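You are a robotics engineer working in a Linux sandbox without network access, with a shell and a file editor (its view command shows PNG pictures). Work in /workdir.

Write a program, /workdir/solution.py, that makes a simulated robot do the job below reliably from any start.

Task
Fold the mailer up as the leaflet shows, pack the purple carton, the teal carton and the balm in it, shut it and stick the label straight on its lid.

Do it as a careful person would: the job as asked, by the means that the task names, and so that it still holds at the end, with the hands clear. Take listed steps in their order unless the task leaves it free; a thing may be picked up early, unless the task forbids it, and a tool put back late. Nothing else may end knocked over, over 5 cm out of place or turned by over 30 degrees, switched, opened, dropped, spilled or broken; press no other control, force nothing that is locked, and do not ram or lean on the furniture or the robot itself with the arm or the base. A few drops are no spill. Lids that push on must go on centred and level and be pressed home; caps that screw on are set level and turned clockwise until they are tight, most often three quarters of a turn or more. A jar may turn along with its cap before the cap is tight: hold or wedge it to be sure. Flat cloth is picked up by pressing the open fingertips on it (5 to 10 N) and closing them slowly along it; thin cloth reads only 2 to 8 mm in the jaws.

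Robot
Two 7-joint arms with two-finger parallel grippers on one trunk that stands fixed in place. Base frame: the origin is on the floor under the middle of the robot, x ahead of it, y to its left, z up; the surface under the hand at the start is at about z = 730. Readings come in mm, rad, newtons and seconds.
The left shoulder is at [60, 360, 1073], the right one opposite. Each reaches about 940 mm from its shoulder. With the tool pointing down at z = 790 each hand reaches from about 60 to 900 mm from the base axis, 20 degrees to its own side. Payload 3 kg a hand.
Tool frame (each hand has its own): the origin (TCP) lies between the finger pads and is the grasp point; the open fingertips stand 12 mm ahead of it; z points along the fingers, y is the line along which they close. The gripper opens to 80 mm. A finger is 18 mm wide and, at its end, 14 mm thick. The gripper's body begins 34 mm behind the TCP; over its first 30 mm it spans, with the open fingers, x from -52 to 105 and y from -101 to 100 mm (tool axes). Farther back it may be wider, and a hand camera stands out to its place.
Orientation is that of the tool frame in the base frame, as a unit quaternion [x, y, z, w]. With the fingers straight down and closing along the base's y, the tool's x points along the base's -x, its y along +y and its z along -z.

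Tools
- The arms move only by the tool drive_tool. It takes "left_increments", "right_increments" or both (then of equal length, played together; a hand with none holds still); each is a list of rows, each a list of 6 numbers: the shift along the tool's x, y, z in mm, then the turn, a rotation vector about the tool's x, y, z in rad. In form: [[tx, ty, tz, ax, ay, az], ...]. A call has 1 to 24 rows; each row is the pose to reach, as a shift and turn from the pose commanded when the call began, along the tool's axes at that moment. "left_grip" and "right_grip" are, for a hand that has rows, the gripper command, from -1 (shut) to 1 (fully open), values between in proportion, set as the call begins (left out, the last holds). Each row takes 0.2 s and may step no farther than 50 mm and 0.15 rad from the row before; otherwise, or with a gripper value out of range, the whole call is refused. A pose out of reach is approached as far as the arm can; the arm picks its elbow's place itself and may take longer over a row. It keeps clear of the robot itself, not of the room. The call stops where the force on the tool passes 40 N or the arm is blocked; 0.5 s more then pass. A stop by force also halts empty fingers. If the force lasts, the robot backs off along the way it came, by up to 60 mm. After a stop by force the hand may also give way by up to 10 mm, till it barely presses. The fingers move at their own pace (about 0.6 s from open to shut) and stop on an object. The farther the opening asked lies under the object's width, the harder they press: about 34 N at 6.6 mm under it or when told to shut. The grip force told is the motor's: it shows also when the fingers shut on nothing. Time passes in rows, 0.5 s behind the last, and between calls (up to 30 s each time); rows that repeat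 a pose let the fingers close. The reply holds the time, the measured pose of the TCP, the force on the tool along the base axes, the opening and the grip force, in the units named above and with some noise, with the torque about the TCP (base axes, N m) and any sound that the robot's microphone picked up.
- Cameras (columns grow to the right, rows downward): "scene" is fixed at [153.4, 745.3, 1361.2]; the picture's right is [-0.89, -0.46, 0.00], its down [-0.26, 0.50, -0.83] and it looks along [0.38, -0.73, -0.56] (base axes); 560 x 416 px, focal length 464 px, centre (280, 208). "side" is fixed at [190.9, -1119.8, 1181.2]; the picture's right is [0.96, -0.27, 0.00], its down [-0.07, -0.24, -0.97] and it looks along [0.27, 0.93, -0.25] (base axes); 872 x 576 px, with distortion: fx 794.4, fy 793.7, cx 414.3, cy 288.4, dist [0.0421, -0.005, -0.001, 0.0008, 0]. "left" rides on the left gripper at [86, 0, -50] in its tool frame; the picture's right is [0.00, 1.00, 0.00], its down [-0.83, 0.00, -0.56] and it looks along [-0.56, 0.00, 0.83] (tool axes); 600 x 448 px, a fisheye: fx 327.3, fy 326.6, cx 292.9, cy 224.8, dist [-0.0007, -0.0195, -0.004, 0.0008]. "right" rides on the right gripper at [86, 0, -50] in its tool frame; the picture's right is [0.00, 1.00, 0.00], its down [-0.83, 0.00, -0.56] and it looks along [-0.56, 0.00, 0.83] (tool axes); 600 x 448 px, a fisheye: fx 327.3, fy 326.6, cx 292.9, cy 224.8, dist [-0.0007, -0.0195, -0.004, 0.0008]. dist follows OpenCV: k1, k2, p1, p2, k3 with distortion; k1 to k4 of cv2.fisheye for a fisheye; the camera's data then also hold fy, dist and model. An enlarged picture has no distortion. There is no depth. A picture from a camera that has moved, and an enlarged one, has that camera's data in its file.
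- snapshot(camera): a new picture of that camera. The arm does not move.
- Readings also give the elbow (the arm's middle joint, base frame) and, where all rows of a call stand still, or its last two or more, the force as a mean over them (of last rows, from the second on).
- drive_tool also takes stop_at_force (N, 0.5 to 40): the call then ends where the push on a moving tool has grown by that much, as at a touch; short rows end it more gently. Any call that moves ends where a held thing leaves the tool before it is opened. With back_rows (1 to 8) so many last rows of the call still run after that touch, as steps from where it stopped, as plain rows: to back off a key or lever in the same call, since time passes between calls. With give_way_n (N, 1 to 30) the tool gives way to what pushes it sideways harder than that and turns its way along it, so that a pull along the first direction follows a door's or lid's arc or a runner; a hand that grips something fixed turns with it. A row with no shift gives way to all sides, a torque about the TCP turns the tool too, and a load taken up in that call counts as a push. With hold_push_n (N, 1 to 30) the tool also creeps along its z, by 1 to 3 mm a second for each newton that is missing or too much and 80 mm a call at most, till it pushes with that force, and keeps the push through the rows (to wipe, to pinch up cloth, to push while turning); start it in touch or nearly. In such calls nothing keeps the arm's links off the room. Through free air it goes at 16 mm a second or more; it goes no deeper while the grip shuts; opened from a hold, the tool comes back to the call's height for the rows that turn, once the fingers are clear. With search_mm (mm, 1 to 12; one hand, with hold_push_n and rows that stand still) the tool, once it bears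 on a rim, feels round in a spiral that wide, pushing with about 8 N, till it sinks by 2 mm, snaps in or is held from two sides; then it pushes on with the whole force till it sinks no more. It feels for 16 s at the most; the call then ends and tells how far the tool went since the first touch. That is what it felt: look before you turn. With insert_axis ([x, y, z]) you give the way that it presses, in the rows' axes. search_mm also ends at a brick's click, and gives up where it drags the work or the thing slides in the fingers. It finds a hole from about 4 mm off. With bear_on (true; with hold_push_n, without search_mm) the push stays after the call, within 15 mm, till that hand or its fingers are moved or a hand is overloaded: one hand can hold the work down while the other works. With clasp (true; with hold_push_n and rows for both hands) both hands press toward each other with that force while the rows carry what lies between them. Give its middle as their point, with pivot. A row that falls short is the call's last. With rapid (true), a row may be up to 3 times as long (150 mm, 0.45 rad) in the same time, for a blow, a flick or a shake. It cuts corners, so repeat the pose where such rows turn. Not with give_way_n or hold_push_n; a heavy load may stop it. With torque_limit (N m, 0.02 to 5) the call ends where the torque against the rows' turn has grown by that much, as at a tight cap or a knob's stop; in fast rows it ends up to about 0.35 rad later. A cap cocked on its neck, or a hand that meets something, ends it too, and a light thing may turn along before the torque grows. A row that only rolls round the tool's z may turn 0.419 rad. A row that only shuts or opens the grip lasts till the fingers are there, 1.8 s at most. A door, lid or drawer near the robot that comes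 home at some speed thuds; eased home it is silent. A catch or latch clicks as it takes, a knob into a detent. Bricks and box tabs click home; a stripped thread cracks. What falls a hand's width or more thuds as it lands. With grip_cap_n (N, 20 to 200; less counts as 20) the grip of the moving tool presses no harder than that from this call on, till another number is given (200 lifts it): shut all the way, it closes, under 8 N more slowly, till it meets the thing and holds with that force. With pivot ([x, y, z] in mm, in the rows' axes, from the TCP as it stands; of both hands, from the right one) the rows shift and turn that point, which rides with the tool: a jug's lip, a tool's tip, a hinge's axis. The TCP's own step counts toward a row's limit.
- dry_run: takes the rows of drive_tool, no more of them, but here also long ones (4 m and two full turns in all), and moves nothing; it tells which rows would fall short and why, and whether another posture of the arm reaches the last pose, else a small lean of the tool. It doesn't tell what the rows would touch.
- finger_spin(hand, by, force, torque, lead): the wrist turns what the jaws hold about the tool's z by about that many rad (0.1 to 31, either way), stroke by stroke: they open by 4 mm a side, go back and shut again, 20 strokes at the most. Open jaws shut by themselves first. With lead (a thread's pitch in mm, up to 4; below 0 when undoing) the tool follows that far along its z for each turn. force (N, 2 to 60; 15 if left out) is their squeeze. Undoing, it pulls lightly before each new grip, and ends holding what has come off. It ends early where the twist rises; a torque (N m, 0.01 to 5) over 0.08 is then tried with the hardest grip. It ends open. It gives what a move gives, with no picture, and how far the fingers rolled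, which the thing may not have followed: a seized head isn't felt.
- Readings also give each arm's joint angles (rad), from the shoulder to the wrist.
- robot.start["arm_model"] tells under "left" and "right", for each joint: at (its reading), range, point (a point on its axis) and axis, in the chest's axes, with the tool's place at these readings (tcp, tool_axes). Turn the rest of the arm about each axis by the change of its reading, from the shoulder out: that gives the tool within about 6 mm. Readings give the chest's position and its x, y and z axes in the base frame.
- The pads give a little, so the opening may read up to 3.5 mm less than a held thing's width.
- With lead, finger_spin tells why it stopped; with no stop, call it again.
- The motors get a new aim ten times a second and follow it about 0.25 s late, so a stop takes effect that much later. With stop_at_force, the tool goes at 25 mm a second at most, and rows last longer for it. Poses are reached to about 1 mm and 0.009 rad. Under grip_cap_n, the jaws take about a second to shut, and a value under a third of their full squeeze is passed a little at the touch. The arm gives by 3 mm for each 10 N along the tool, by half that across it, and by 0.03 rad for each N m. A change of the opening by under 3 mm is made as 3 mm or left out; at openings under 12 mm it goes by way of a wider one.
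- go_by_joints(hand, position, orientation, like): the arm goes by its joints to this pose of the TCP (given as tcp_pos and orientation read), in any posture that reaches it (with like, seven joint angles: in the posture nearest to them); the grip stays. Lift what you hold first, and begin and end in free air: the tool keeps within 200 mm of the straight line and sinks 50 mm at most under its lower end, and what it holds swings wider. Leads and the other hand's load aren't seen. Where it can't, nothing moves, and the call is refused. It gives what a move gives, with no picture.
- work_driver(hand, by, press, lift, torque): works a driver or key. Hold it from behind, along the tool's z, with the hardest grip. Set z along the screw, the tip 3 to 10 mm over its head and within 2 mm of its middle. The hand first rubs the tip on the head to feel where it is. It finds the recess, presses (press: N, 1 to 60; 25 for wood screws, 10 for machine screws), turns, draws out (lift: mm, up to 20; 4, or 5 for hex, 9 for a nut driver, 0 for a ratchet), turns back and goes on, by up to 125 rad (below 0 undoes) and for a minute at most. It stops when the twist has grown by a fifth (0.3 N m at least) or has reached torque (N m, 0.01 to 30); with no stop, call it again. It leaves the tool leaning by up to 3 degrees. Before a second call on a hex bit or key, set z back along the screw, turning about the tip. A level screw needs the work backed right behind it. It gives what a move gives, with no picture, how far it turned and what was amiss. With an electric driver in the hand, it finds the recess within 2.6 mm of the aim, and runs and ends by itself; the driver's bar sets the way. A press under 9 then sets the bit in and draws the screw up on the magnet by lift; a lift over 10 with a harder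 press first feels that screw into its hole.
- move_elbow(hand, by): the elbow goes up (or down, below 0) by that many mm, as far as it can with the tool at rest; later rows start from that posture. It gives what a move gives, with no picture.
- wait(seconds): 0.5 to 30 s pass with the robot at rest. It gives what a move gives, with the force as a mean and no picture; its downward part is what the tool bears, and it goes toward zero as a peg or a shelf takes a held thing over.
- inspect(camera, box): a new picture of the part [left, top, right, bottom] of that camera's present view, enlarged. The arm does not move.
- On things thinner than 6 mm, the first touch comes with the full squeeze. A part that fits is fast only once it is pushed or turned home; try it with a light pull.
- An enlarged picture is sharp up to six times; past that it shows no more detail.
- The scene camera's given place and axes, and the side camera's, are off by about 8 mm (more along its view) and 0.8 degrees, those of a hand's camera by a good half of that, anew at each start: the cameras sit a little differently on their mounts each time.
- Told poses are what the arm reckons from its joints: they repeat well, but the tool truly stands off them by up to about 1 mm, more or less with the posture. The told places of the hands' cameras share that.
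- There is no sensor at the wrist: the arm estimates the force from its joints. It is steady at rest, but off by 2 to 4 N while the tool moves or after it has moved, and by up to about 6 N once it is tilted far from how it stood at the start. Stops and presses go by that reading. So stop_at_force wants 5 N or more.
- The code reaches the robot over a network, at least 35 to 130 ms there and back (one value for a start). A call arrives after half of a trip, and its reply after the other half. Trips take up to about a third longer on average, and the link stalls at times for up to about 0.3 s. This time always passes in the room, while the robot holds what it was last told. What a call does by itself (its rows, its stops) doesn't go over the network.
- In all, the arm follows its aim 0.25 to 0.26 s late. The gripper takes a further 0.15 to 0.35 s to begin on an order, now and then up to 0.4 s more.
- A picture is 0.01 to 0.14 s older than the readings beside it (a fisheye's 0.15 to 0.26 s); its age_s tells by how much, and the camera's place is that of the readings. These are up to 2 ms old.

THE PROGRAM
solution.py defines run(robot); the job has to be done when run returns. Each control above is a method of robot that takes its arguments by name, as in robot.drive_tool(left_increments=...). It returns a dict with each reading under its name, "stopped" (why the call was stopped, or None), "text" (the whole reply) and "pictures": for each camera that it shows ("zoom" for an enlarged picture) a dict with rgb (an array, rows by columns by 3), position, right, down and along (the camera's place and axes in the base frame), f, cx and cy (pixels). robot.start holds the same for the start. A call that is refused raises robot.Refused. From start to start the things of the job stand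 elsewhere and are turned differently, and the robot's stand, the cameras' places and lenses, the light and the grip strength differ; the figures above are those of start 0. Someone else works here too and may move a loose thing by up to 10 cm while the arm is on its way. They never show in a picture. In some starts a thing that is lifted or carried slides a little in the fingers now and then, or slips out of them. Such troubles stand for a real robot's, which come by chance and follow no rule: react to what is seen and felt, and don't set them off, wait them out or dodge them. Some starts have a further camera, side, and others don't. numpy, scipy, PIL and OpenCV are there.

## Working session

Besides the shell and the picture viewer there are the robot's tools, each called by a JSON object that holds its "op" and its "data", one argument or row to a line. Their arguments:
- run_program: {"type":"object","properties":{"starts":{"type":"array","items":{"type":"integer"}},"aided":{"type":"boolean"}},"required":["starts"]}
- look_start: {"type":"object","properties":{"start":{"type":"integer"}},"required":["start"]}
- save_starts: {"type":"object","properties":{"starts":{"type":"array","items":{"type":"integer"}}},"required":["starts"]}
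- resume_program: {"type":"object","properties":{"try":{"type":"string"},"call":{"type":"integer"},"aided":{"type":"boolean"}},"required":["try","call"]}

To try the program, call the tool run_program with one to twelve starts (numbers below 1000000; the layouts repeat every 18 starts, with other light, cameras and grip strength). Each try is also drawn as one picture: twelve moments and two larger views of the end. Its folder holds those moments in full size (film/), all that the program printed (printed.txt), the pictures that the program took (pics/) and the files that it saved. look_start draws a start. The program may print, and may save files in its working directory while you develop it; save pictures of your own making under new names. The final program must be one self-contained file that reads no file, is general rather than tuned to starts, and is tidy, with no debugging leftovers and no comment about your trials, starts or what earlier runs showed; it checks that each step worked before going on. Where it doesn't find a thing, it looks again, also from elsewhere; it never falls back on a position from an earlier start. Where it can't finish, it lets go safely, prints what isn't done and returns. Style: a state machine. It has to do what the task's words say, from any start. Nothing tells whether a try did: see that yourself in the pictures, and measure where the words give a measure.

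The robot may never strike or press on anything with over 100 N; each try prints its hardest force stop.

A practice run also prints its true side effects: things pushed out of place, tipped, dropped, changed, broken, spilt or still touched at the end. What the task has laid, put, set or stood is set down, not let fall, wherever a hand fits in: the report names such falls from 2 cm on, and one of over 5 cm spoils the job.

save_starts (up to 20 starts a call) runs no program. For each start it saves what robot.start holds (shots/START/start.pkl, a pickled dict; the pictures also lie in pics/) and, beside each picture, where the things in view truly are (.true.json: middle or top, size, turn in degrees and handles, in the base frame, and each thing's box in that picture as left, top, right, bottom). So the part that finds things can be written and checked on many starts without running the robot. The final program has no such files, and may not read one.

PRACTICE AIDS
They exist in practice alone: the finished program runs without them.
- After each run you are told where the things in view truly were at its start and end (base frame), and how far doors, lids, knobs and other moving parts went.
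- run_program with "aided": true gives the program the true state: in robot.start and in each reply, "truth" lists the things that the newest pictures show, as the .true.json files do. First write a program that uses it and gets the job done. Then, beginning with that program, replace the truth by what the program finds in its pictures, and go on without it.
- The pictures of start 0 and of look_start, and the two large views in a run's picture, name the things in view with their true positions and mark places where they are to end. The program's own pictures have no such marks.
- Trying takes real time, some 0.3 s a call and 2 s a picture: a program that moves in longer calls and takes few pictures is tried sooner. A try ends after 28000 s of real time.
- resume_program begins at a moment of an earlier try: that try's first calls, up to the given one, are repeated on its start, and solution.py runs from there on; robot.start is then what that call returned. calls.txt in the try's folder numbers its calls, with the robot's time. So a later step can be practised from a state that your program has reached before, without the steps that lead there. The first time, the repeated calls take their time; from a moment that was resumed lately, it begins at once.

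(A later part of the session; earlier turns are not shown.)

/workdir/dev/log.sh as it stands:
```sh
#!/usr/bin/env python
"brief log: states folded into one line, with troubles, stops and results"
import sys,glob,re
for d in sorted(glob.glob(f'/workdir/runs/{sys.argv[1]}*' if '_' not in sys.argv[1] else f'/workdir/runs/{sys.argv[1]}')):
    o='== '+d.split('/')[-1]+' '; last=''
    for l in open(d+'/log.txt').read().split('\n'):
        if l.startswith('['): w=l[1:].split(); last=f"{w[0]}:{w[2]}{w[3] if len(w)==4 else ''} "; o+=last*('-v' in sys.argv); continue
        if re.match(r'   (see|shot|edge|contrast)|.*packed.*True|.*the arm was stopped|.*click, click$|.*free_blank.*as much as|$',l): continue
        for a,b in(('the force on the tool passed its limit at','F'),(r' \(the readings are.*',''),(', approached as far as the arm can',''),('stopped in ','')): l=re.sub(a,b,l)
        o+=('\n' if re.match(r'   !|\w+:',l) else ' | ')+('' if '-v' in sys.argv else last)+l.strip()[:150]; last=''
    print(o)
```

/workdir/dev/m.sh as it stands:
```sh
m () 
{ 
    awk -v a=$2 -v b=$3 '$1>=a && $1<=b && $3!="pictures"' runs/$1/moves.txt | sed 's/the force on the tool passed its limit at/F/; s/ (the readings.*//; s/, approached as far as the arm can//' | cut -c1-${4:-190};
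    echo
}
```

{"op": "run_program", "data": {
  "starts": [5,8,2,3,16,6,9,10],
  "aided": true
}}

```text
start 5: the program ran to its end; ended at 917 s after 568 calls; force stops 1, the hardest at 45 N; side effects: none; picture: runs/097_start5/film.png
truly, at the start (base frame, mm): mailer middle [439.0, 159.0, 731.0], turned -68.0 degrees; purple carton middle [555.0, -172.0, 749.0], turned 75.0 degrees; mailer inside top [442.0, 160.0, 733.0], turned -68.0 degrees; teal carton middle [610.0, -189.0, 749.0], turned 73.0 degrees; balm middle [663.0, -206.0, 747.0], turned 70.0 degrees; label middle [307.0, -256.0, 805.0], turned -74.0 degrees; mailer back wall middle [525.0, 194.0, 731.0], turned to -0.0 degrees (shut 90.0, open 0.0); mailer right back ear middle [569.0, 80.0, 732.0], turned to 0.0 degrees (shut 90.0, open 0.0); mailer right outer wall middle [487.0, 38.0, 732.0], turned to 0.0 degrees (shut 90.0, open 0.0); mailer right wall top middle [500.0, 6.0, 732.0], turned to 0.0 degrees (shut 90.0, open 0.0); mailer lid middle [610.0, 228.0, 731.0], turned to 0.0 degrees (shut 90.0, open 0.0); mailer right lid wing middle [652.0, 126.0, 732.0], turned to 0.0 degrees (shut 90.0, open 0.0); goods board middle [610.0, -189.0, 733.0], turned 73.0 degrees; mailer right inner wall middle [513.0, -26.0, 732.0], turned to -0.0 degrees (shut 90.0, open 0.0); mailer front wall middle [353.0, 124.0, 731.0], turned to 0.0 degrees (shut 90.0, open 0.0); mailer right front ear middle [399.0, 11.0, 732.0], turned to 0.0 degrees (shut 90.0, open 0.0)
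truly, at the end (base frame, mm): mailer middle [454.0, 116.0, 731.0], turned -90.0 degrees; label middle [458.0, 99.0, 794.0], turned -88.0 degrees; mailer left wall top middle [453.0, 211.0, 795.0], turned to 81.2 degrees (shut 90.0, open 0.0); mailer right wall top middle [454.0, 21.0, 795.0], turned to 80.4 degrees (shut 90.0, open 0.0); mailer left lid wing middle [454.0, 203.0, 769.0], turned to 90.0 degrees (shut 90.0, open 0.0); mailer left outer wall middle [453.0, 214.0, 763.0], turned to 89.6 degrees (shut 90.0, open 0.0); mailer right outer wall middle [454.0, 17.0, 763.0], turned to 89.6 degrees (shut 90.0, open 0.0); mailer left inner wall middle [453.0, 207.0, 765.0], turned to 98.1 degrees (shut 90.0, open 0.0); mailer right lid wing middle [454.0, 31.0, 769.0], turned to 94.8 degrees (shut 90.0, open 0.0); mailer right inner wall middle [454.0, 25.0, 765.0], turned to 98.9 degrees (shut 90.0, open 0.0); pink towel middle [507.0, 435.0, 753.0], its own corners [[564.0, 523.0, 733.0], [452.0, 449.0, 732.0], [381.0, 381.0, 733.0], [675.0, 444.0, 733.0]], 31% lying open; mailer lid middle [454.0, 116.0, 792.0], turned to 91.5 degrees (shut 90.0, open 0.0); mailer back wall middle [515.0, 116.0, 763.0], turned to 90.7 degrees (shut 90.0, open 0.0); goods board middle [610.0, -189.0, 733.0], turned 73.0 degrees; label feeder middle [344.0, -245.0, 767.0], turned -74.0 degrees; mailer front wall middle [392.0, 116.0, 763.0], turned to 89.4 degrees (shut 90.0, open 0.0)
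truly, parts that move: mailer back wall turns from 90 (shut) to 0 (open) degrees: -0 at the start, -0 to 139 on the way, 90.7 at the end; mailer right back ear turns from 90 (shut) to 0 (open) degrees: 0 at the start, -8.7 to 139.9 on the way, 89.6 at the end; mailer right outer wall turns from 90 (shut) to 0 (open) degrees: 0 at the start, -0.2 to 90.4 on the way, 89.6 at the end; mailer right wall top turns from 90 (shut) to 0 (open) degrees: 0 at the start, -0.2 to 98.3 on the way, 80.4 at the end; mailer lid turns from 90 (shut) to 0 (open) degrees: 0 at the start, -140 to 91.5 on the way, 91.5 at the end; mailer right lid wing turns from 90 (shut) to 0 (open) degrees: 0 at the start, 0 to 170.5 on the way, 94.8 at the end; mailer right inner wall turns from 90 (shut) to 0 (open) degrees: -0 at the start, -0 to 108.8 on the way, 98.9 at the end; mailer front wall turns from 90 (shut) to 0 (open) degrees: 0 at the start, 0 to 146.9 on the way, 89.4 at the end

start 8: the program ran to its end; ended at 937 s after 563 calls; force stops 5, the hardest at 54 N; side effects: none; picture: runs/097_start8/film.png
truly, at the start (base frame, mm): mailer middle [404.0, 192.0, 731.0], turned -79.0 degrees; purple carton middle [751.0, -213.0, 749.0], turned -114.0 degrees; mailer inside top [408.0, 193.0, 733.0], turned -79.0 degrees; teal carton middle [700.0, -188.0, 749.0], turned -116.0 degrees; balm middle [649.0, -163.0, 747.0], turned -119.0 degrees; label middle [370.0, -193.0, 805.0], turned -63.0 degrees; mailer lid middle [586.0, 226.0, 731.0], turned to 0.0 degrees (shut 90.0, open 0.0); swatch stick middle [608.0, -368.0, 748.0], turned 90.0 degrees; mailer right lid wing middle [607.0, 118.0, 731.0], turned to 0.0 degrees (shut 90.0, open 0.0); swatch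 stick middle [642.0, -368.0, 748.0], turned 91.0 degrees; swatch stick middle [574.0, -368.0, 748.0], turned 89.0 degrees; mailer tuck flap middle [672.0, 242.0, 731.0], turned to -0.0 degrees (shut 90.0, open 0.0); swatch stick middle [679.0, -368.0, 748.0], turned 89.0 degrees; mailer back wall middle [496.0, 209.0, 731.0], turned to -0.0 degrees (shut 90.0, open 0.0); swatch stick middle [713.0, -368.0, 748.0], turned 90.0 degrees; stick rest middle [660.0, -370.0, 737.0], turned -90.0 degrees
truly, at the end (base frame, mm): label middle [456.0, 86.0, 794.0], turned -92.0 degrees; mailer left wall top middle [458.0, 198.0, 795.0], turned to 81.1 degrees (shut 90.0, open 0.0); mailer right wall top middle [449.0, 8.0, 795.0], turned to 80.9 degrees (shut 90.0, open 0.0); mailer left lid wing middle [459.0, 190.0, 769.0], turned to 89.7 degrees (shut 90.0, open 0.0); label feeder middle [404.0, -175.0, 767.0], turned -63.0 degrees; mailer left outer wall middle [459.0, 202.0, 763.0], turned to 89.6 degrees (shut 90.0, open 0.0); mailer left inner wall middle [458.0, 195.0, 765.0], turned to 98.2 degrees (shut 90.0, open 0.0); mailer right outer wall middle [449.0, 5.0, 763.0], turned to 89.6 degrees (shut 90.0, open 0.0); mailer right lid wing middle [450.0, 18.0, 769.0], turned to 94.6 degrees (shut 90.0, open 0.0); mailer right inner wall middle [449.0, 12.0, 765.0], turned to 98.4 degrees (shut 90.0, open 0.0); mailer lid middle [454.0, 103.0, 792.0], turned to 91.5 degrees (shut 90.0, open 0.0); mailer back wall middle [515.0, 100.0, 763.0], turned to 90.7 degrees (shut 90.0, open 0.0); pink towel middle [558.0, 485.0, 753.0], its own corners [[614.0, 573.0, 733.0], [502.0, 499.0, 732.0], [433.0, 430.0, 733.0], [725.0, 494.0, 733.0]], 30% lying open; mailer front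 wall middle [392.0, 106.0, 763.0], turned to 89.5 degrees (shut 90.0, open 0.0); goods board middle [700.0, -188.0, 733.0], turned -116.0 degrees; swatch stick middle [574.0, -368.0, 748.0], turned 89.0 degrees
truly, parts that move: mailer lid turns from 90 (shut) to 0 (open) degrees: 0 at the start, -140 to 91.5 on the way, 91.5 at the end; mailer right lid wing turns from 90 (shut) to 0 (open) degrees: 0 at the start, 0 to 169.6 on the way, 94.6 at the end; mailer tuck flap turns from 90 (shut) to 0 (open) degrees: -0 at the start, -0 to 126 on the way, 88.1 at the end; mailer back wall turns from 90 (shut) to 0 (open) degrees: -0 at the start, -0 to 138.5 on the way, 90.7 at the end; mailer left outer wall turns from 90 (shut) to 0 (open) degrees: 0 at the start, -1.3 to 90.4 on the way, 89.6 at the end; mailer left wall top turns from 90 (shut) to 0 (open) degrees: 0 at the start, -0.3 to 98.3 on the way, 81.1 at the end; mailer left back ear turns from 90 (shut) to 0 (open) degrees: 0 at the start, -7.4 to 140.2 on the way, 89.6 at the end; mailer right inner wall turns from 90 (shut) to 0 (open) degrees: 0 at the start, 0 to 107.9 on the way, 98.4 at the end

start 2: the program ran to its end; ended at 851 s after 497 calls; force stops 0; side effects: none; picture: runs/097_start2/film.png
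truly, at the start (base frame, mm): mailer middle [456.0, 146.0, 731.0], turned -96.0 degrees; purple carton middle [748.0, -180.0, 749.0], turned -102.0 degrees; mailer inside top [460.0, 145.0, 733.0], turned -96.0 degrees; teal carton middle [693.0, -165.0, 749.0], turned -105.0 degrees; balm middle [639.0, -151.0, 747.0], turned -108.0 degrees; label middle [453.0, -208.0, 805.0], turned -58.0 degrees; mailer left lid wing middle [651.0, 237.0, 731.0], turned to 0.0 degrees (shut 90.0, open 0.0); mailer left back ear middle [559.0, 258.0, 731.0], turned to 0.0 degrees (shut 90.0, open 0.0); mailer lid middle [639.0, 127.0, 731.0], turned to -0.0 degrees (shut 90.0, open 0.0); mailer left wall top middle [472.0, 310.0, 731.0], turned to 0.0 degrees (shut 90.0, open 0.0); mailer left outer wall middle [469.0, 275.0, 731.0], turned to 0.0 degrees (shut 90.0, open 0.0); mailer left inner wall middle [476.0, 344.0, 731.0], turned to 0.0 degrees (shut 90.0, open 0.0); mailer back wall middle [548.0, 136.0, 731.0], turned to -0.0 degrees (shut 90.0, open 0.0); pink towel middle [608.0, 485.0, 753.0], its own corners [[664.0, 573.0, 733.0], [552.0, 499.0, 732.0], [489.0, 439.0, 733.0], [775.0, 494.0, 733.0]], 30% lying open; label feeder middle [486.0, -188.0, 767.0], turned -58.0 degrees; mailer tuck flap middle [726.0, 119.0, 731.0], turned to -0.0 degrees (shut 90.0, open 0.0)
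truly, at the end (base frame, mm): mailer middle [459.0, 132.0, 731.0], turned -90.0 degrees; label middle [464.0, 115.0, 794.0], turned -90.0 degrees; mailer left wall top middle [459.0, 227.0, 795.0], turned to 81.9 degrees (shut 90.0, open 0.0); mailer right wall top middle [459.0, 36.0, 795.0], turned to 83.2 degrees (shut 90.0, open 0.0); label feeder middle [486.0, -188.0, 767.0], turned -58.0 degrees; mailer left lid wing middle [460.0, 219.0, 769.0], turned to 89.3 degrees (shut 90.0, open 0.0); mailer right outer wall middle [459.0, 33.0, 763.0], turned to 89.6 degrees (shut 90.0, open 0.0); mailer left outer wall middle [459.0, 230.0, 763.0], turned to 89.6 degrees (shut 90.0, open 0.0); mailer right lid wing middle [460.0, 47.0, 769.0], turned to 95.7 degrees (shut 90.0, open 0.0); mailer left inner wall middle [459.0, 223.0, 764.0], turned to 97.4 degrees (shut 90.0, open 0.0); mailer right inner wall middle [459.0, 40.0, 764.0], turned to 96.1 degrees (shut 90.0, open 0.0); mailer lid middle [460.0, 132.0, 792.0], turned to 91.5 degrees (shut 90.0, open 0.0); mailer back wall middle [520.0, 131.0, 763.0], turned to 90.7 degrees (shut 90.0, open 0.0); pink towel middle [608.0, 485.0, 753.0], its own corners [[664.0, 573.0, 733.0], [552.0, 499.0, 732.0], [489.0, 439.0, 733.0], [775.0, 494.0, 733.0]], 30% lying open; mailer tuck flap middle [401.0, 132.0, 762.0], turned to 88.1 degrees (shut 90.0, open 0.0); mailer front wall middle [397.0, 132.0, 763.0], turned to 89.4 degrees (shut 90.0, open 0.0)
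truly, parts that move: mailer left lid wing turns from 90 (shut) to 0 (open) degrees: 0 at the start, 0 to 170.9 on the way, 89.3 at the end; mailer left back ear turns from 90 (shut) to 0 (open) degrees: 0 at the start, -8.5 to 140 on the way, 89.6 at the end; mailer lid turns from 90 (shut) to 0 (open) degrees: -0 at the start, -140 to 91.5 on the way, 91.5 at the end; mailer left wall top turns from 90 (shut) to 0 (open) degrees: 0 at the start, -0.2 to 98.8 on the way, 81.9 at the end; mailer left outer wall turns from 90 (shut) to 0 (open) degrees: 0 at the start, -1.3 to 90.4 on the way, 89.6 at the end; mailer left inner wall turns from 90 (shut) to 0 (open) degrees: 0 at the start, 0 to 102.7 on the way, 97.4 at the end; mailer back wall turns from 90 (shut) to 0 (open) degrees: -0 at the start, -0 to 138.9 on the way, 90.7 at the end; mailer tuck flap turns from 90 (shut) to 0 (open) degrees: -0 at the start, -0 to 126.4 on the way, 88.1 at the end

start 3: the program ran to its end; ended at 838 s after 507 calls; force stops 1, the hardest at 40 N; side effects: none; picture: runs/097_start3/film.png
truly, at the start (base frame, mm): mailer middle [537.0, 90.0, 732.0], turned -95.0 degrees; purple carton middle [654.0, -221.0, 749.0], turned 93.0 degrees; mailer inside top [541.0, 89.0, 733.0], turned -95.0 degrees; teal carton middle [711.0, -220.0, 749.0], turned 91.0 degrees; balm middle [767.0, -219.0, 747.0], turned 88.0 degrees; label middle [420.0, -307.0, 805.0], turned -84.0 degrees; label feeder middle [457.0, -303.0, 767.0], turned -84.0 degrees; mailer front wall middle [445.0, 98.0, 732.0], turned to 0.0 degrees (shut 90.0, open 0.0); mailer right front ear middle [434.0, -23.0, 732.0], turned to -0.0 degrees (shut 90.0, open 0.0); mailer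 right outer wall middle [525.0, -40.0, 732.0], turned to -0.0 degrees (shut 90.0, open 0.0); mailer right wall top middle [522.0, -74.0, 732.0], turned to 0.0 degrees (shut 90.0, open 0.0); mailer back wall middle [630.0, 81.0, 732.0], turned to -0.0 degrees (shut 90.0, open 0.0); mailer left front ear middle [458.0, 220.0, 732.0], turned to 0.0 degrees (shut 90.0, open 0.0); swatch stick middle [624.0, -468.0, 748.0], turned 89.0 degrees; mailer left outer wall middle [550.0, 219.0, 732.0], turned to 0.3 degrees (shut 90.0, open 0.0); mailer right back ear middle [617.0, -41.0, 732.0], turned to -0.0 degrees (shut 90.0, open 0.0)
truly, at the end (base frame, mm): mailer middle [454.0, 109.0, 731.0], turned -89.0 degrees; label middle [459.0, 92.0, 794.0], turned -88.0 degrees; mailer right wall top middle [455.0, 14.0, 795.0], turned to 85.0 degrees (shut 90.0, open 0.0); mailer left wall top middle [453.0, 204.0, 795.0], turned to 88.3 degrees (shut 90.0, open 0.0); mailer left lid wing middle [453.0, 196.0, 769.0], turned to 89.5 degrees (shut 90.0, open 0.0); mailer left outer wall middle [452.0, 208.0, 763.0], turned to 89.6 degrees (shut 90.0, open 0.0); mailer right outer wall middle [455.0, 11.0, 763.0], turned to 89.6 degrees (shut 90.0, open 0.0); mailer right lid wing middle [456.0, 24.0, 769.0], turned to 95.2 degrees (shut 90.0, open 0.0); mailer right inner wall middle [455.0, 18.0, 764.0], turned to 94.3 degrees (shut 90.0, open 0.0); mailer left inner wall middle [453.0, 201.0, 764.0], turned to 91.1 degrees (shut 90.0, open 0.0); pink towel middle [614.0, 381.0, 751.0], its own corners [[664.0, 473.0, 733.0], [552.0, 398.0, 733.0], [572.0, 238.0, 742.0], [775.0, 394.0, 733.0]], 33% lying open; mailer lid middle [455.0, 109.0, 792.0], turned to 91.5 degrees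 (shut 90.0, open 0.0); mailer back wall middle [515.0, 110.0, 763.0], turned to 90.7 degrees (shut 90.0, open 0.0); label feeder middle [457.0, -303.0, 767.0], turned -84.0 degrees; mailer tuck flap middle [395.0, 108.0, 762.0], turned to 88.1 degrees (shut 90.0, open 0.0); mailer front wall middle [392.0, 108.0, 763.0], turned to 89.4 degrees (shut 90.0, open 0.0)
truly, parts that move: mailer front wall turns from 90 (shut) to 0 (open) degrees: 0 at the start, 0 to 143.9 on the way, 89.4 at the end; mailer right front ear turns from 90 (shut) to 0 (open) degrees: -0 at the start, -20.7 to 139 on the way, 89.5 at the end; mailer right outer wall turns from 90 (shut) to 0 (open) degrees: -0 at the start, -0.3 to 90.4 on the way, 89.6 at the end; mailer right wall top turns from 90 (shut) to 0 (open) degrees: 0 at the start, -0.2 to 98.2 on the way, 85 at the end; mailer back wall turns from 90 (shut) to 0 (open) degrees: -0 at the start, -0 to 139.4 on the way, 90.7 at the end; mailer left front ear turns from 90 (shut) to 0 (open) degrees: 0 at the start, -7.4 to 137.4 on the way, 89.5 at the end; mailer left outer wall turns from 90 (shut) to 0 (open) degrees: 0.3 at the start, -0.8 to 90.4 on the way, 89.6 at the end; mailer right back ear turns from 90 (shut) to 0 (open) degrees: -0 at the start, -9.5 to 139.8 on the way, 89.6 at the end

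start 16: the program ran to its end; ended at 838 s after 514 calls; force stops 3, the hardest at 40 N; side effects: none; picture: runs/097_start16/film.png
truly, at the start (base frame, mm): mailer middle [541.0, 50.0, 731.0], turned -76.0 degrees; purple carton middle [751.0, -235.0, 749.0], turned 143.0 degrees; mailer inside top [545.0, 51.0, 733.0], turned -76.0 degrees; teal carton middle [787.0, -191.0, 749.0], turned 141.0 degrees; balm middle [822.0, -147.0, 747.0], turned 138.0 degrees; label middle [527.0, -254.0, 805.0], turned -77.0 degrees; label feeder middle [565.0, -246.0, 767.0], turned -77.0 degrees; mailer front wall middle [452.0, 26.0, 731.0], turned to 0.0 degrees (shut 90.0, open 0.0); mailer left front ear middle [422.0, 145.0, 731.0], turned to -0.0 degrees (shut 90.0, open 0.0); mailer left outer wall middle [509.0, 176.0, 731.0], turned to 0.0 degrees (shut 90.0, open 0.0); swatch stick middle [674.0, -418.0, 748.0], turned 89.0 degrees; mailer left wall top middle [500.0, 209.0, 731.0], turned to 0.0 degrees (shut 90.0, open 0.0); mailer back wall middle [632.0, 73.0, 731.0], turned to -0.0 degrees (shut 90.0, open 0.0); swatch stick middle [708.0, -418.0, 748.0], turned 90.0 degrees; mailer left inner wall middle [492.0, 242.0, 731.0], turned to 0.0 degrees (shut 90.0, open 0.0); mailer left back ear middle [600.0, 191.0, 731.0], turned to 0.0 degrees (shut 90.0, open 0.0)
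truly, at the end (base frame, mm): mailer middle [453.0, 122.0, 731.0], turned -91.0 degrees; label middle [453.0, 104.0, 794.0], turned -91.0 degrees; mailer left wall top middle [454.0, 218.0, 795.0], turned to 89.5 degrees (shut 90.0, open 0.0); mailer right wall top middle [452.0, 27.0, 795.0], turned to 87.9 degrees (shut 90.0, open 0.0); mailer left lid wing middle [455.0, 210.0, 769.0], turned to 89.4 degrees (shut 90.0, open 0.0); mailer left outer wall middle [455.0, 221.0, 763.0], turned to 89.6 degrees (shut 90.0, open 0.0); mailer right outer wall middle [452.0, 24.0, 763.0], turned to 89.6 degrees (shut 90.0, open 0.0); mailer right lid wing middle [453.0, 37.0, 769.0], turned to 94.4 degrees (shut 90.0, open 0.0); mailer left inner wall middle [454.0, 214.0, 764.0], turned to 89.9 degrees (shut 90.0, open 0.0); mailer right inner wall middle [452.0, 31.0, 764.0], turned to 91.4 degrees (shut 90.0, open 0.0); mailer lid middle [454.0, 122.0, 792.0], turned to 91.5 degrees (shut 90.0, open 0.0); label feeder middle [565.0, -246.0, 767.0], turned -77.0 degrees; mailer back wall middle [514.0, 122.0, 763.0], turned to 90.7 degrees (shut 90.0, open 0.0); pink towel middle [658.0, 435.0, 753.0], its own corners [[714.0, 523.0, 733.0], [602.0, 449.0, 732.0], [539.0, 389.0, 733.0], [825.0, 444.0, 733.0]], 30% lying open; mailer tuck flap middle [395.0, 123.0, 762.0], turned to 88.1 degrees (shut 90.0, open 0.0); mailer front wall middle [392.0, 123.0, 763.0], turned to 89.4 degrees (shut 90.0, open 0.0)
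truly, parts that move: mailer front wall turns from 90 (shut) to 0 (open) degrees: 0 at the start, 0 to 144 on the way, 89.4 at the end; mailer left front ear turns from 90 (shut) to 0 (open) degrees: -0 at the start, -7.7 to 137.9 on the way, 89.5 at the end; mailer left outer wall turns from 90 (shut) to 0 (open) degrees: 0 at the start, -0.4 to 90.4 on the way, 89.6 at the end; mailer left wall top turns from 90 (shut) to 0 (open) degrees: 0 at the start, -0.2 to 98.8 on the way, 89.5 at the end; mailer back wall turns from 90 (shut) to 0 (open) degrees: -0 at the start, -0 to 139.2 on the way, 90.7 at the end; mailer left inner wall turns from 90 (shut) to 0 (open) degrees: 0 at the start, 0 to 107.6 on the way, 89.9 at the end; mailer left back ear turns from 90 (shut) to 0 (open) degrees: 0 at the start, -9.1 to 139.9 on the way, 89.5 at the end; mailer right front ear turns from 90 (shut) to 0 (open) degrees: -0 at the start, -21 to 137.9 on the way, 89.5 at the end

start 6: the program ran to its end; ended at 817 s after 510 calls; force stops 2, the hardest at 40 N; side effects: none; picture: runs/097_start6/film.png
truly, at the start (base frame, mm): mailer middle [425.0, 130.0, 731.0], turned -95.0 degrees; purple carton middle [619.0, -205.0, 749.0], turned -165.0 degrees; mailer inside top [429.0, 130.0, 733.0], turned -95.0 degrees; teal carton middle [607.0, -149.0, 749.0], turned -167.0 degrees; balm middle [595.0, -95.0, 747.0], turned -170.0 degrees; label middle [328.0, -184.0, 805.0], turned -98.0 degrees; mailer lid middle [609.0, 116.0, 731.0], turned to -0.0 degrees (shut 90.0, open 0.0); mailer left lid wing middle [619.0, 226.0, 731.0], turned to 0.0 degrees (shut 90.0, open 0.0); mailer tuck flap middle [696.0, 108.0, 731.0], turned to -0.0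 degrees (shut 90.0, open 0.0); leaflet middle [842.0, 83.0, 863.0], turned -85.0 degrees; swatch stick middle [592.0, -368.0, 748.0], turned 91.0 degrees; swatch stick middle [558.0, -368.0, 748.0], turned 90.0 degrees; swatch stick middle [629.0, -368.0, 748.0], turned 89.0 degrees; swatch stick middle [524.0, -368.0, 748.0], turned 89.0 degrees; mailer back wall middle [518.0, 123.0, 731.0], turned to -0.0 degrees (shut 90.0, open 0.0); swatch stick middle [663.0, -368.0, 748.0], turned 90.0 degrees
truly, at the end (base frame, mm): mailer middle [439.0, 120.0, 731.0], turned -90.0 degrees; label middle [442.0, 103.0, 794.0], turned -91.0 degrees; mailer left wall top middle [440.0, 215.0, 795.0], turned to 89.7 degrees (shut 90.0, open 0.0); mailer right wall top middle [438.0, 25.0, 795.0], turned to 88.5 degrees (shut 90.0, open 0.0); mailer left lid wing middle [440.0, 208.0, 769.0], turned to 89.2 degrees (shut 90.0, open 0.0); mailer left outer wall middle [440.0, 219.0, 763.0], turned to 89.6 degrees (shut 90.0, open 0.0); mailer right outer wall middle [438.0, 22.0, 763.0], turned to 89.6 degrees (shut 90.0, open 0.0); mailer left inner wall middle [440.0, 212.0, 764.0], turned to 89.6 degrees (shut 90.0, open 0.0); mailer right lid wing middle [439.0, 35.0, 769.0], turned to 95.1 degrees (shut 90.0, open 0.0); mailer right inner wall middle [438.0, 29.0, 764.0], turned to 90.9 degrees (shut 90.0, open 0.0); label feeder middle [366.0, -189.0, 767.0], turned -98.0 degrees; mailer lid middle [440.0, 120.0, 792.0], turned to 91.5 degrees (shut 90.0, open 0.0); pink towel middle [508.0, 485.0, 753.0], its own corners [[564.0, 573.0, 733.0], [452.0, 499.0, 732.0], [389.0, 439.0, 733.0], [675.0, 494.0, 733.0]], 30% lying open; goods board middle [607.0, -149.0, 733.0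], turned -167.0 degrees; mailer back wall middle [500.0, 120.0, 763.0], turned to 90.7 degrees (shut 90.0, open 0.0); mailer front wall middle [377.0, 121.0, 763.0], turned to 89.4 degrees (shut 90.0, open 0.0)
truly, parts that move: mailer lid turns from 90 (shut) to 0 (open) degrees: -0 at the start, -140 to 91.5 on the way, 91.5 at the end; mailer left lid wing turns from 90 (shut) to 0 (open) degrees: 0 at the start, 0 to 172 on the way, 89.2 at the end; mailer tuck flap turns from 90 (shut) to 0 (open) degrees: -0 at the start, -1 to 126.4 on the way, 88.1 at the end; mailer back wall turns from 90 (shut) to 0 (open) degrees: -0 at the start, -0 to 139 on the way, 90.7 at the end; mailer right inner wall turns from 90 (shut) to 0 (open) degrees: 0 at the start, 0 to 108.1 on the way, 90.9 at the end; mailer left outer wall turns from 90 (shut) to 0 (open) degrees: 0 at the start, 0 to 90.4 on the way, 89.6 at the end; mailer left wall top turns from 90 (shut) to 0 (open) degrees: 0 at the start, -0.2 to 98.4 on the way, 89.7 at the end; mailer left front ear turns from 90 (shut) to 0 (open) degrees: -0 at the start, -12 to 137.8 on the way, 89.5 at the end

start 9: the program ran to its end; ended at 889 s after 546 calls; force stops 3, the hardest at 40 N; side effects: none; picture: runs/097_start9/film.png
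truly, at the start (base frame, mm): mailer middle [472.0, 238.0, 732.0], turned -53.0 degrees; purple carton middle [651.0, -127.0, 749.0], turned -143.0 degrees; mailer inside top [475.0, 241.0, 733.0], turned -53.0 degrees; teal carton middle [619.0, -80.0, 749.0], turned -145.0 degrees; balm middle [587.0, -34.0, 747.0], turned -148.0 degrees; label middle [354.0, -116.0, 805.0], turned -94.0 degrees; label feeder middle [392.0, -119.0, 767.0], turned -94.0 degrees; goods board middle [619.0, -80.0, 733.0], turned -145.0 degrees; swatch stick middle [524.0, -318.0, 748.0], turned 89.0 degrees; swatch stick middle [558.0, -318.0, 748.0], turned 90.0 degrees; swatch stick middle [591.0, -318.0, 748.0], turned 91.0 degrees; mailer back wall middle [546.0, 294.0, 732.0], turned to 0.0 degrees (shut 90.0, open 0.0); mailer left outer wall middle [394.0, 343.0, 732.0], turned to -0.0 degrees (shut 90.0, open 0.0); mailer front wall middle [397.0, 183.0, 732.0], turned to -0.0 degrees (shut 90.0, open 0.0); swatch stick middle [629.0, -318.0, 748.0], turned 89.0 degrees; mailer left back ear middle [472.0, 391.0, 732.0], turned to -0.0 degrees (shut 90.0, open 0.0)
truly, at the end (base frame, mm): mailer middle [454.0, 143.0, 731.0], turned -90.0 degrees; label middle [457.0, 125.0, 794.0], turned -89.0 degrees; mailer left wall top middle [453.0, 238.0, 795.0], turned to 83.4 degrees (shut 90.0, open 0.0); mailer right wall top middle [454.0, 47.0, 795.0], turned to 80.6 degrees (shut 90.0, open 0.0); mailer left lid wing middle [454.0, 230.0, 769.0], turned to 89.9 degrees (shut 90.0, open 0.0); mailer left outer wall middle [453.0, 241.0, 763.0], turned to 89.6 degrees (shut 90.0, open 0.0); mailer right outer wall middle [454.0, 44.0, 763.0], turned to 89.6 degrees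 (shut 90.0, open 0.0); mailer right lid wing middle [455.0, 58.0, 769.0], turned to 95.0 degrees (shut 90.0, open 0.0); mailer left inner wall middle [453.0, 234.0, 764.0], turned to 95.9 degrees (shut 90.0, open 0.0); label feeder middle [388.0, -126.0, 767.0], turned -92.0 degrees; mailer right inner wall middle [454.0, 51.0, 765.0], turned to 98.6 degrees (shut 90.0, open 0.0); mailer lid middle [454.0, 143.0, 792.0], turned to 91.5 degrees (shut 90.0, open 0.0); goods board middle [620.0, -84.0, 733.0], turned -143.0 degrees; mailer back wall middle [515.0, 143.0, 763.0], turned to 90.7 degrees (shut 90.0, open 0.0); pink towel middle [507.0, 533.0, 752.0], its own corners [[564.0, 623.0, 733.0], [452.0, 549.0, 732.0], [382.0, 478.0, 733.0], [675.0, 544.0, 733.0]], 31% lying open; mailer front wall middle [392.0, 142.0, 763.0], turned to 89.4 degrees (shut 90.0, open 0.0)
truly, parts that move: mailer back wall turns from 90 (shut) to 0 (open) degrees: 0 at the start, 0 to 138.7 on the way, 90.7 at the end; mailer left outer wall turns from 90 (shut) to 0 (open) degrees: -0 at the start, -0.9 to 90.4 on the way, 89.6 at the end; mailer front wall turns from 90 (shut) to 0 (open) degrees: -0 at the start, -0 to 145.6 on the way, 89.4 at the end; mailer left back ear turns from 90 (shut) to 0 (open) degrees: -0 at the start, -8.1 to 140.2 on the way, 89.6 at the end; mailer left front ear turns from 90 (shut) to 0 (open) degrees: -0 at the start, -10.2 to 136.7 on the way, 89.5 at the end; mailer left wall top turns from 90 (shut) to 0 (open) degrees: 0 at the start, -0.2 to 98.7 on the way, 83.4 at the end; mailer left inner wall turns from 90 (shut) to 0 (open) degrees: 0 at the start, 0 to 103.4 on the way, 95.9 at the end; mailer right front ear turns from 90 (shut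) to 0 (open) degrees: 0 at the start, -25.4 to 139.2 on the way, 89.5 at the end

start 10: the program ran to its end; ended at 928 s after 591 calls; force stops 0; side effects: none; picture: runs/097_start10/film.png
truly, at the start (base frame, mm): mailer middle [491.0, 289.0, 732.0], turned -101.0 degrees; purple carton middle [719.0, -14.0, 749.0], turned -94.0 degrees; mailer inside top [495.0, 289.0, 733.0], turned -101.0 degrees; teal carton middle [662.0, -8.0, 749.0], turned -96.0 degrees; balm middle [606.0, -2.0, 747.0], turned -99.0 degrees; label middle [366.0, -79.0, 805.0], turned -95.0 degrees; mailer front wall middle [400.0, 307.0, 732.0], turned to 0.0 degrees (shut 90.0, open 0.0); mailer left front ear middle [425.0, 427.0, 732.0], turned to -0.0 degrees (shut 90.0, open 0.0); mailer left outer wall middle [516.0, 417.0, 732.0], turned to -0.0 degrees (shut 90.0, open 0.0); mailer back wall middle [583.0, 272.0, 732.0], turned to -0.0 degrees (shut 90.0, open 0.0); mailer left wall top middle [523.0, 451.0, 732.0], turned to 0.7 degrees (shut 90.0, open 0.0); mailer right front ear middle [378.0, 187.0, 732.0], turned to -0.0 degrees (shut 90.0, open 0.0); mailer right outer wall middle [466.0, 162.0, 732.0], turned to 0.1 degrees (shut 90.0, open 0.0); mailer left back ear middle [605.0, 392.0, 732.0], turned to -0.0 degrees (shut 90.0, open 0.0); mailer left inner wall middle [530.0, 485.0, 732.0], turned to 0.6 degrees (shut 90.0, open 0.0); mailer right wall top middle [460.0, 128.0, 732.0], turned to -0.0 degrees (shut 90.0, open 0.0)
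truly, at the end (base frame, mm): label middle [454.0, 162.0, 794.0], turned -90.0 degrees; mailer right wall top middle [453.0, 84.0, 795.0], turned to 80.3 degrees (shut 90.0, open 0.0); mailer left wall top middle [455.0, 275.0, 795.0], turned to 82.4 degrees (shut 90.0, open 0.0); label feeder middle [404.0, -82.0, 767.0], turned -95.0 degrees; mailer right outer wall middle [453.0, 81.0, 763.0], turned to 89.6 degrees (shut 90.0, open 0.0); mailer left lid wing middle [455.0, 266.0, 769.0], turned to 89.8 degrees (shut 90.0, open 0.0); mailer right lid wing middle [454.0, 94.0, 769.0], turned to 95.1 degrees (shut 90.0, open 0.0); mailer left outer wall middle [455.0, 278.0, 763.0], turned to 89.6 degrees (shut 90.0, open 0.0); mailer right inner wall middle [453.0, 88.0, 765.0], turned to 98.9 degrees (shut 90.0, open 0.0); mailer left inner wall middle [455.0, 271.0, 764.0], turned to 96.9 degrees (shut 90.0, open 0.0); mailer lid middle [455.0, 179.0, 792.0], turned to 91.5 degrees (shut 90.0, open 0.0); mailer back wall middle [515.0, 179.0, 763.0], turned to 90.7 degrees (shut 90.0, open 0.0); goods board middle [662.0, -9.0, 733.0], turned -96.0 degrees; mailer front wall middle [392.0, 180.0, 763.0], turned to 89.4 degrees (shut 90.0, open 0.0); pink towel middle [557.0, 583.0, 752.0], its own corners [[614.0, 673.0, 733.0], [502.0, 599.0, 732.0], [430.0, 527.0, 733.0], [725.0, 594.0, 733.0]], 32% lying open; swatch stick middle [574.0, -268.0, 748.0], turned 89.0 degrees
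truly, parts that move: mailer front wall turns from 90 (shut) to 0 (open) degrees: 0 at the start, 0 to 144.9 on the way, 89.4 at the end; mailer left front ear turns from 90 (shut) to 0 (open) degrees: -0 at the start, -9.3 to 139.2 on the way, 89.5 at the end; mailer left outer wall turns from 90 (shut) to 0 (open) degrees: -0 at the start, -0.3 to 90.4 on the way, 89.6 at the end; mailer back wall turns from 90 (shut) to 0 (open) degrees: -0 at the start, -0 to 138.1 on the way, 90.7 at the end; mailer left wall top turns from 90 (shut) to 0 (open) degrees: 0.7 at the start, -0.2 to 99 on the way, 82.4 at the end; mailer right front ear turns from 90 (shut) to 0 (open) degrees: -0 at the start, -23.6 to 137.4 on the way, 89.5 at the end; mailer right outer wall turns from 90 (shut) to 0 (open) degrees: 0.1 at the start, -2.9 to 90.4 on the way, 89.6 at the end; mailer left back ear turns from 90 (shut) to 0 (open) degrees: -0 at the start, -6.9 to 140 on the way, 89.6 at the end
```

```bash
cd /workdir; dev/log.sh 097
```

```text
== 097_start10  | 16:free_blank cloth 31 0 [558.0, 584.0, 753.0]
373:pick2 pick: the balm is not in the fingers | 504:press_label stuck [0.5 -16.0] 0.0
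520:check check: the lid has come open
530:check check: the lid has come open
542:check check: the lid has come open
555:check check: the lid has come open
567:check check: the lid has come open
581:check check: the lid has come open | Not done: check, and the steps after it. | label [1.0 -18.4 64.0] turn 0.8555892451554712 2 [792.0, 796.0] | towel [] [[557.0, 583.0, 752.0]] | END [591 927s/1713]
== 097_start16 
29:fold_front ! 37 fold_front 277 row 5 (left hand): F 40 N
61:fold_wings fold_wings: a wing does not rise
104:fold_back ! 113 carry_lid 368 row 17 (right hand): F 40 N
! 133 carry_lid 366 row 4 (right hand): F 40 N | 491:press_label stuck [-0.0 -17.5] 0.0 | 507:check stuck [-0.5 -18.0] 0.0 | label [0.9 -18.8 64.0] turn -0.34661103174133245 2 [792.0, 796.0] | towel [] [[658.0, 435.0, 753.0]] | END [514 837s/1599]
== 097_start2  | 473:press_label stuck [4.5 -16.9] 1.0 | 489:check stuck [4.5 -16.4] 1.0 | label [5.6 -17.6 64.0] turn 0.055124043296132186 2 [792.0, 796.0] | towel [[608.0, 485.0, 753.0]] [[608.0, 485.0, 753.0]] | END [497 850s/1556]
== 097_start3  | 16:free_blank cloth 30 0 [616.0, 383.0, 753.0]
30:slide_to_edge ! 37 drag 255 row 6 (right hand): F 40 N | 484:press_label stuck [3.9 -16.9] 2.0 | 500:check stuck [4.5 -16.4] 1.0 | label [6.1 -16.3 64.0] turn 1.1450784058310148 2 [792.0, 796.0] | towel [] [[614.0, 381.0, 751.0]] | END [507 837s/1697]
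== 097_start5  | 16:free_blank cloth 30 0 [508.0, 435.0, 753.0]
223:crease_side-1 ! 230 crease_side 427 row 2 (left hand): F 45 N
! 233 crease_side 430 row 16 (left hand): the held thing left the tool; the commanded pose is now the measured one | 545:press_label stuck [4.4 -17.3] 2.0 | 561:check stuck [4.5 -17.4] 1.0 | label [6.2 -15.6 64.0] turn 1.9636158141690316 2 [792.0, 796.0] | towel [] [[507.0, 435.0, 753.0]] | END [568 917s/1740]
== 097_start6 
101:fold_back ! 109 carry_lid 366 row 5 (right hand): F 40 N
187:fold_ears1 ! 199 twist_ear 408 row 1 (left hand): F 40 N | 488:press_label stuck [2.5 -16.5] 0.0 | 504:check stuck [2.5 -17.0] 1.0 | label [3.5 -16.6 64.0] turn -0.3425623049413389 2 [792.0, 796.0] | towel [] [[508.0, 485.0, 753.0]] | END [510 817s/1615]
== 097_start8 
16:slide_to_edge ! 23 drag 255 row 10 (left hand): F 40 N
424:shut_lid shut_lid: the lid does not stay shut
461:shut_lid ! 471 shut_lid 655 row 2 (left hand): F 49 N
! 472 shut_lid 655 row 6 (left hand): F 51 N
484:shut_lid ! 494 shut_lid 655 row 2 (left hand): F 53 N
! 495 shut_lid 655 row 6 (left hand): F 54 N | 541:press_label stuck [3.0 -17.4] 1.0 | 557:check stuck [3.0 -16.4] 1.0 | label [4.6 -16.8 64.0] turn 0.9617457971893373 2 [792.0, 796.0] | towel [] [[558.0, 485.0, 753.0]] | END [563 936s/1815]
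== 097_start9  | 16:free_blank cloth 30 0 [507.0, 533.0, 752.0]
30:slide_to_edge ! 37 drag 255 row 3 (right hand): F 40 N
! 39 drag 255 row 7 (left hand): F 40 N
! 67 drag 255 row 3 (left hand): F 40 N | 522:press_label stuck [3.5 -17.5] 0.0 | 538:check stuck [3.0 -17.5] 0.0 | label [4.6 -16.7 64.0] turn 0.4712729699146223 2 [792.0, 796.0] | towel [] [[507.0, 533.0, 752.0]] | END [546 889s/1729]
```

```bash
cd /workdir; for r in runs/097_start{10,8,5,16}; do cp -r $r keep/; done; . dev/m.sh; grep -A12 '^\[504' runs/097_start10/log.txt | cut -c1-200; m 097_start10 373 410 170; grep -A14 '^\[424' runs/097_start8/log.txt | cut -c1-200;  m 097_start8 424 480 150
```

```text
[504 856s/1601] press_label
   stuck [0.5 -16.0] 0.0
[520 878s/1632] check
   see 524 [453.4 180.1 -0.8] s0.95 d0.5 err[-0.6 1.1 0.2]
   shot 526
check: the lid has come open
   see 530 [453.3 180.7 -0.8] s0.97 d0.4 err[-0.7 1.7 0.2]
[530 886s/1647] check
   see 534 [453.3 181.0 -0.9] s0.95 d0.5 err[-0.7 2.0 0.1]
   shot 536
check: the lid has come open
   see 542 [453.4 180.4 -0.9] s0.95 d0.5 err[-0.6 1.4 0.1]
[542 894s/1660] check
374 637 approach 515  R[222 -311 277] F[1 0 0] w79.4
377 642 approach 517  R[150 -179 116] F[1 -1 1] w41.5
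380 645 pick 542  R[146 -177 42] F[1 0 2] w41.5
381 646 pick 543  R[146 -178 17] F[0 -1 1] w41.5
382 648 pick 544  R[146 -178 17] F[1 -1 1] w0.0
385 649 release 41  R[146 -178 17] F[0 -1 1] w30.0
386 651 release 45  R[146 -178 188] F[1 -1 1] w30.0
387 653 withdraw 98  L[39 200 260] F[-1 -1 0] w79.7 R[40 -200 260] F[1 -1 -1] w79.9
388 654 withdraw 101  R[40 -199 260] F[0 -1 1] w79.9 q[0.5, 0.09, 0.15, 2.15, -0.02, 0.91, -0.73]
392 658 stand_by 106  L[21 385 308] F[0 0 -1] w79.7
393 661 approach 515  R[223 -309 277] F[2 2 1] w79.9
396 667 approach 517  R[220 -182 117] F[1 2 1] w42.0
399 670 pick 542  R[216 -181 43] F[1 0 2] w42.0
400 671 pick 543  R[217 -181 17] F[2 1 3] w42.0
401 672 pick 544  R[217 -181 17] F[2 1 3] w24.7
402 678 lay_in 556  R[4 44 111] F[0 -2 0] w24.7
406 680 lay_in 558  R[3 44 53] F[0 0 2] w24.7
407 682 lay_in 559  R[3 43 23] F[0 -1 0] w24.7
408 683 lay_in 561  R[3 43 23] F[0 -1 0] w32.9
409 684 lay_in 562  R[3 43 94] F[2 -1 1] w32.9
410 686 packed 526  R[10 0 195] F[0 2 1] w79.9

[424 715s/1395] shut_lid
   see 455 [448.4 110.8 -0.5] s0.96 d0.5 err[-1.6 -0.2 -0.5] L=85 T=90
   shot 457
shut_lid: the lid does not stay shut
   see 461 [448.4 110.3 -0.5] s0.95 d0.5 err[-1.6 -0.7 -0.5]
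[461 781s/1535] shut_lid
   ! 471 shut_lid 655 stopped in row 2 (left hand): the force on the tool passed its limit at 49 N (the readings are from after the stop); the commanded pose is now the measured one
   ! 472 shut_lid 655 stopped in row 6 (left hand): the force on the tool passed its limit at 51 N (the readings are from after the stop); the commanded pose is now the measured one
   shot 474
shut_lid: the arm was stopped: stopped in row 6 (left hand): the force on the tool passed its limit at 51 N (the readings are from after the stop); the commanded pose is now the measured one
   see 484 [451.4 106.4 -2.0] s0.94 d0.5 err[1.4 -4.6 -2.0] L=85/92 T=90
[484 812s/1587] shut_lid
   ! 494 shut_lid 655 stopped in row 2 (left hand): the force on the tool passed its limit at 53 N (the readings are from after the stop); the commanded pose is now the measured one
   ! 495 shut_lid 655 stopped in row 6 (left hand): the force on the tool passed its limit at 54 N (the readings are from after the stop); the commanded pose is now the measured one
   shot 497
425 720 hold_box 577  L[229 40 196] F[-1 0 0] w40.2 R[-66 -95 115] F[-2 -2 -1] w30.0
429 723 hold_box 578  R[-38 -95 40] F[-3 -2 -2] w30.0
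430 724 hold_box 579  R[-38 -95 40] F[-3 -2 -3] w9.4
431 725 hold_box 580  R[-38 -95 40] F[-3 -3 2] w9.4
432 727 shut_lid 638  L[229 40 135] F[-1 0 2] w40.2
433 732 shut_lid 640  L[52 40 180] F[1 -1 3] w40.2
434 734 step_aside 482  R[-38 -95 40] F[-3 -2 -3] w25.4
435 737 step_aside 484  R[-52 -264 188] F[-1 -1 -3] w25.4
436 739 shut_lid 648  L[-2 32 160] F[-1 -1 2] w40.2
437 744 shut_lid 652  R[111 -270 218] F[-1 -1 -1] w25.4 q[0.24, 0.13, 0.14, 2.22, -0.02, 0.8, -1.87]
438 748 shut_lid 653  R[85 -32 37] F[1 -3 1] w80.0
439 750 shut_lid 654  R[71 -31 35] F[1 -3 1] w80.0
440 751 shut_lid 655  L[-5 32 140] F[-1 -1 3] w44.5
441 753 shut_lid 658  L[-11 32 128] F[0 1 4] w43.7
442 755 shut_lid 658  L[-15 31 111] F[-2 -1 5] w48.0
443 757 shut_lid 658  L[-17 32 99] F[-2 -1 6] w51.5
444 758 shut_lid 658  L[-19 32 90] F[-4 0 7] w55.8
445 760 shut_lid 658  L[-21 32 81] F[-3 0 7] w59.7
446 761 shut_lid 659  L[-28 32 83] F[0 0 0] w72.5
447 764 shut_lid 660  L[-34 32 64] F[-4 1 8] w79.2
448 768 shut_lid 661 
449 769 shut_lid 662  L[-35 32 69] F[-1 0 0] w79.6
450 770 shut_lid 663  L[-36 32 189] F[-2 0 0] w79.6
451 774 shut_lid 664  R[110 -269 218] F[-2 -2 1] w80.0
452 776 withdraw 98  L[39 200 261] F[-1 -1 0] w79.6 R[40 -200 260] F[-1 -1 -1] w80.0
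458 779 withdraw 98  L[38 200 260] F[1 0 0] w79.6 R[41 -200 260] F[-1 -2 0] w80.0
462 784 shut_lid 644  L[-47 36 101] F[-1 0 1] w39.8 R[42 -280 260] F[0 -1 -1] w80.0
466 787 shut_lid 645  L[-46 36 62] F[-8 6 31] w38.2
467 788 shut_lid 648  L[-46 36 62] F[-7 5 29] w38.6
468 790 shut_lid 652  R[109 -270 218] F[-1 -1 -2] w80.0 q[0.26, 0.1, 0.13, 2.25, -0.02, 0.79, -1.87]
469 794 shut_lid 653  R[84 -31 37] F[0 -3 -1] w80.0
470 795 shut_lid 654  R[71 -30 35] F[2 -2 0] w80.0
471 796 shut_lid 655  L[-45 36 64] F[-1 -1 0] w43.7 stopped in row 2 (left hand): F 49 N
472 798 shut_lid 655  L[-38 34 62] F[-1 0 3] w43.7 stopped in row 6 (left hand): F 51 N
475 800 release 41  L[-38 33 62] F[-2 0 2] w51.5
476 802 release 45  L[-41 33 188] F[-1 -1 -1] w51.5
477 802 release 41  R[74 -32 35] F[0 -3 0] w80.0
478 805 release 45  R[104 -48 191] F[1 -3 1] w80.0
479 808 withdraw 98  L[38 199 260] F[-2 -2 0] w79.6 R[42 -201 260] F[-1 -1 0] w80.0
480 810 withdraw 101  L[39 200 260] F[-1 0 0] w79.6 q[-0.31, -0.28, 0.43, 2.54, 0.16, 0.86, -1.4]
```

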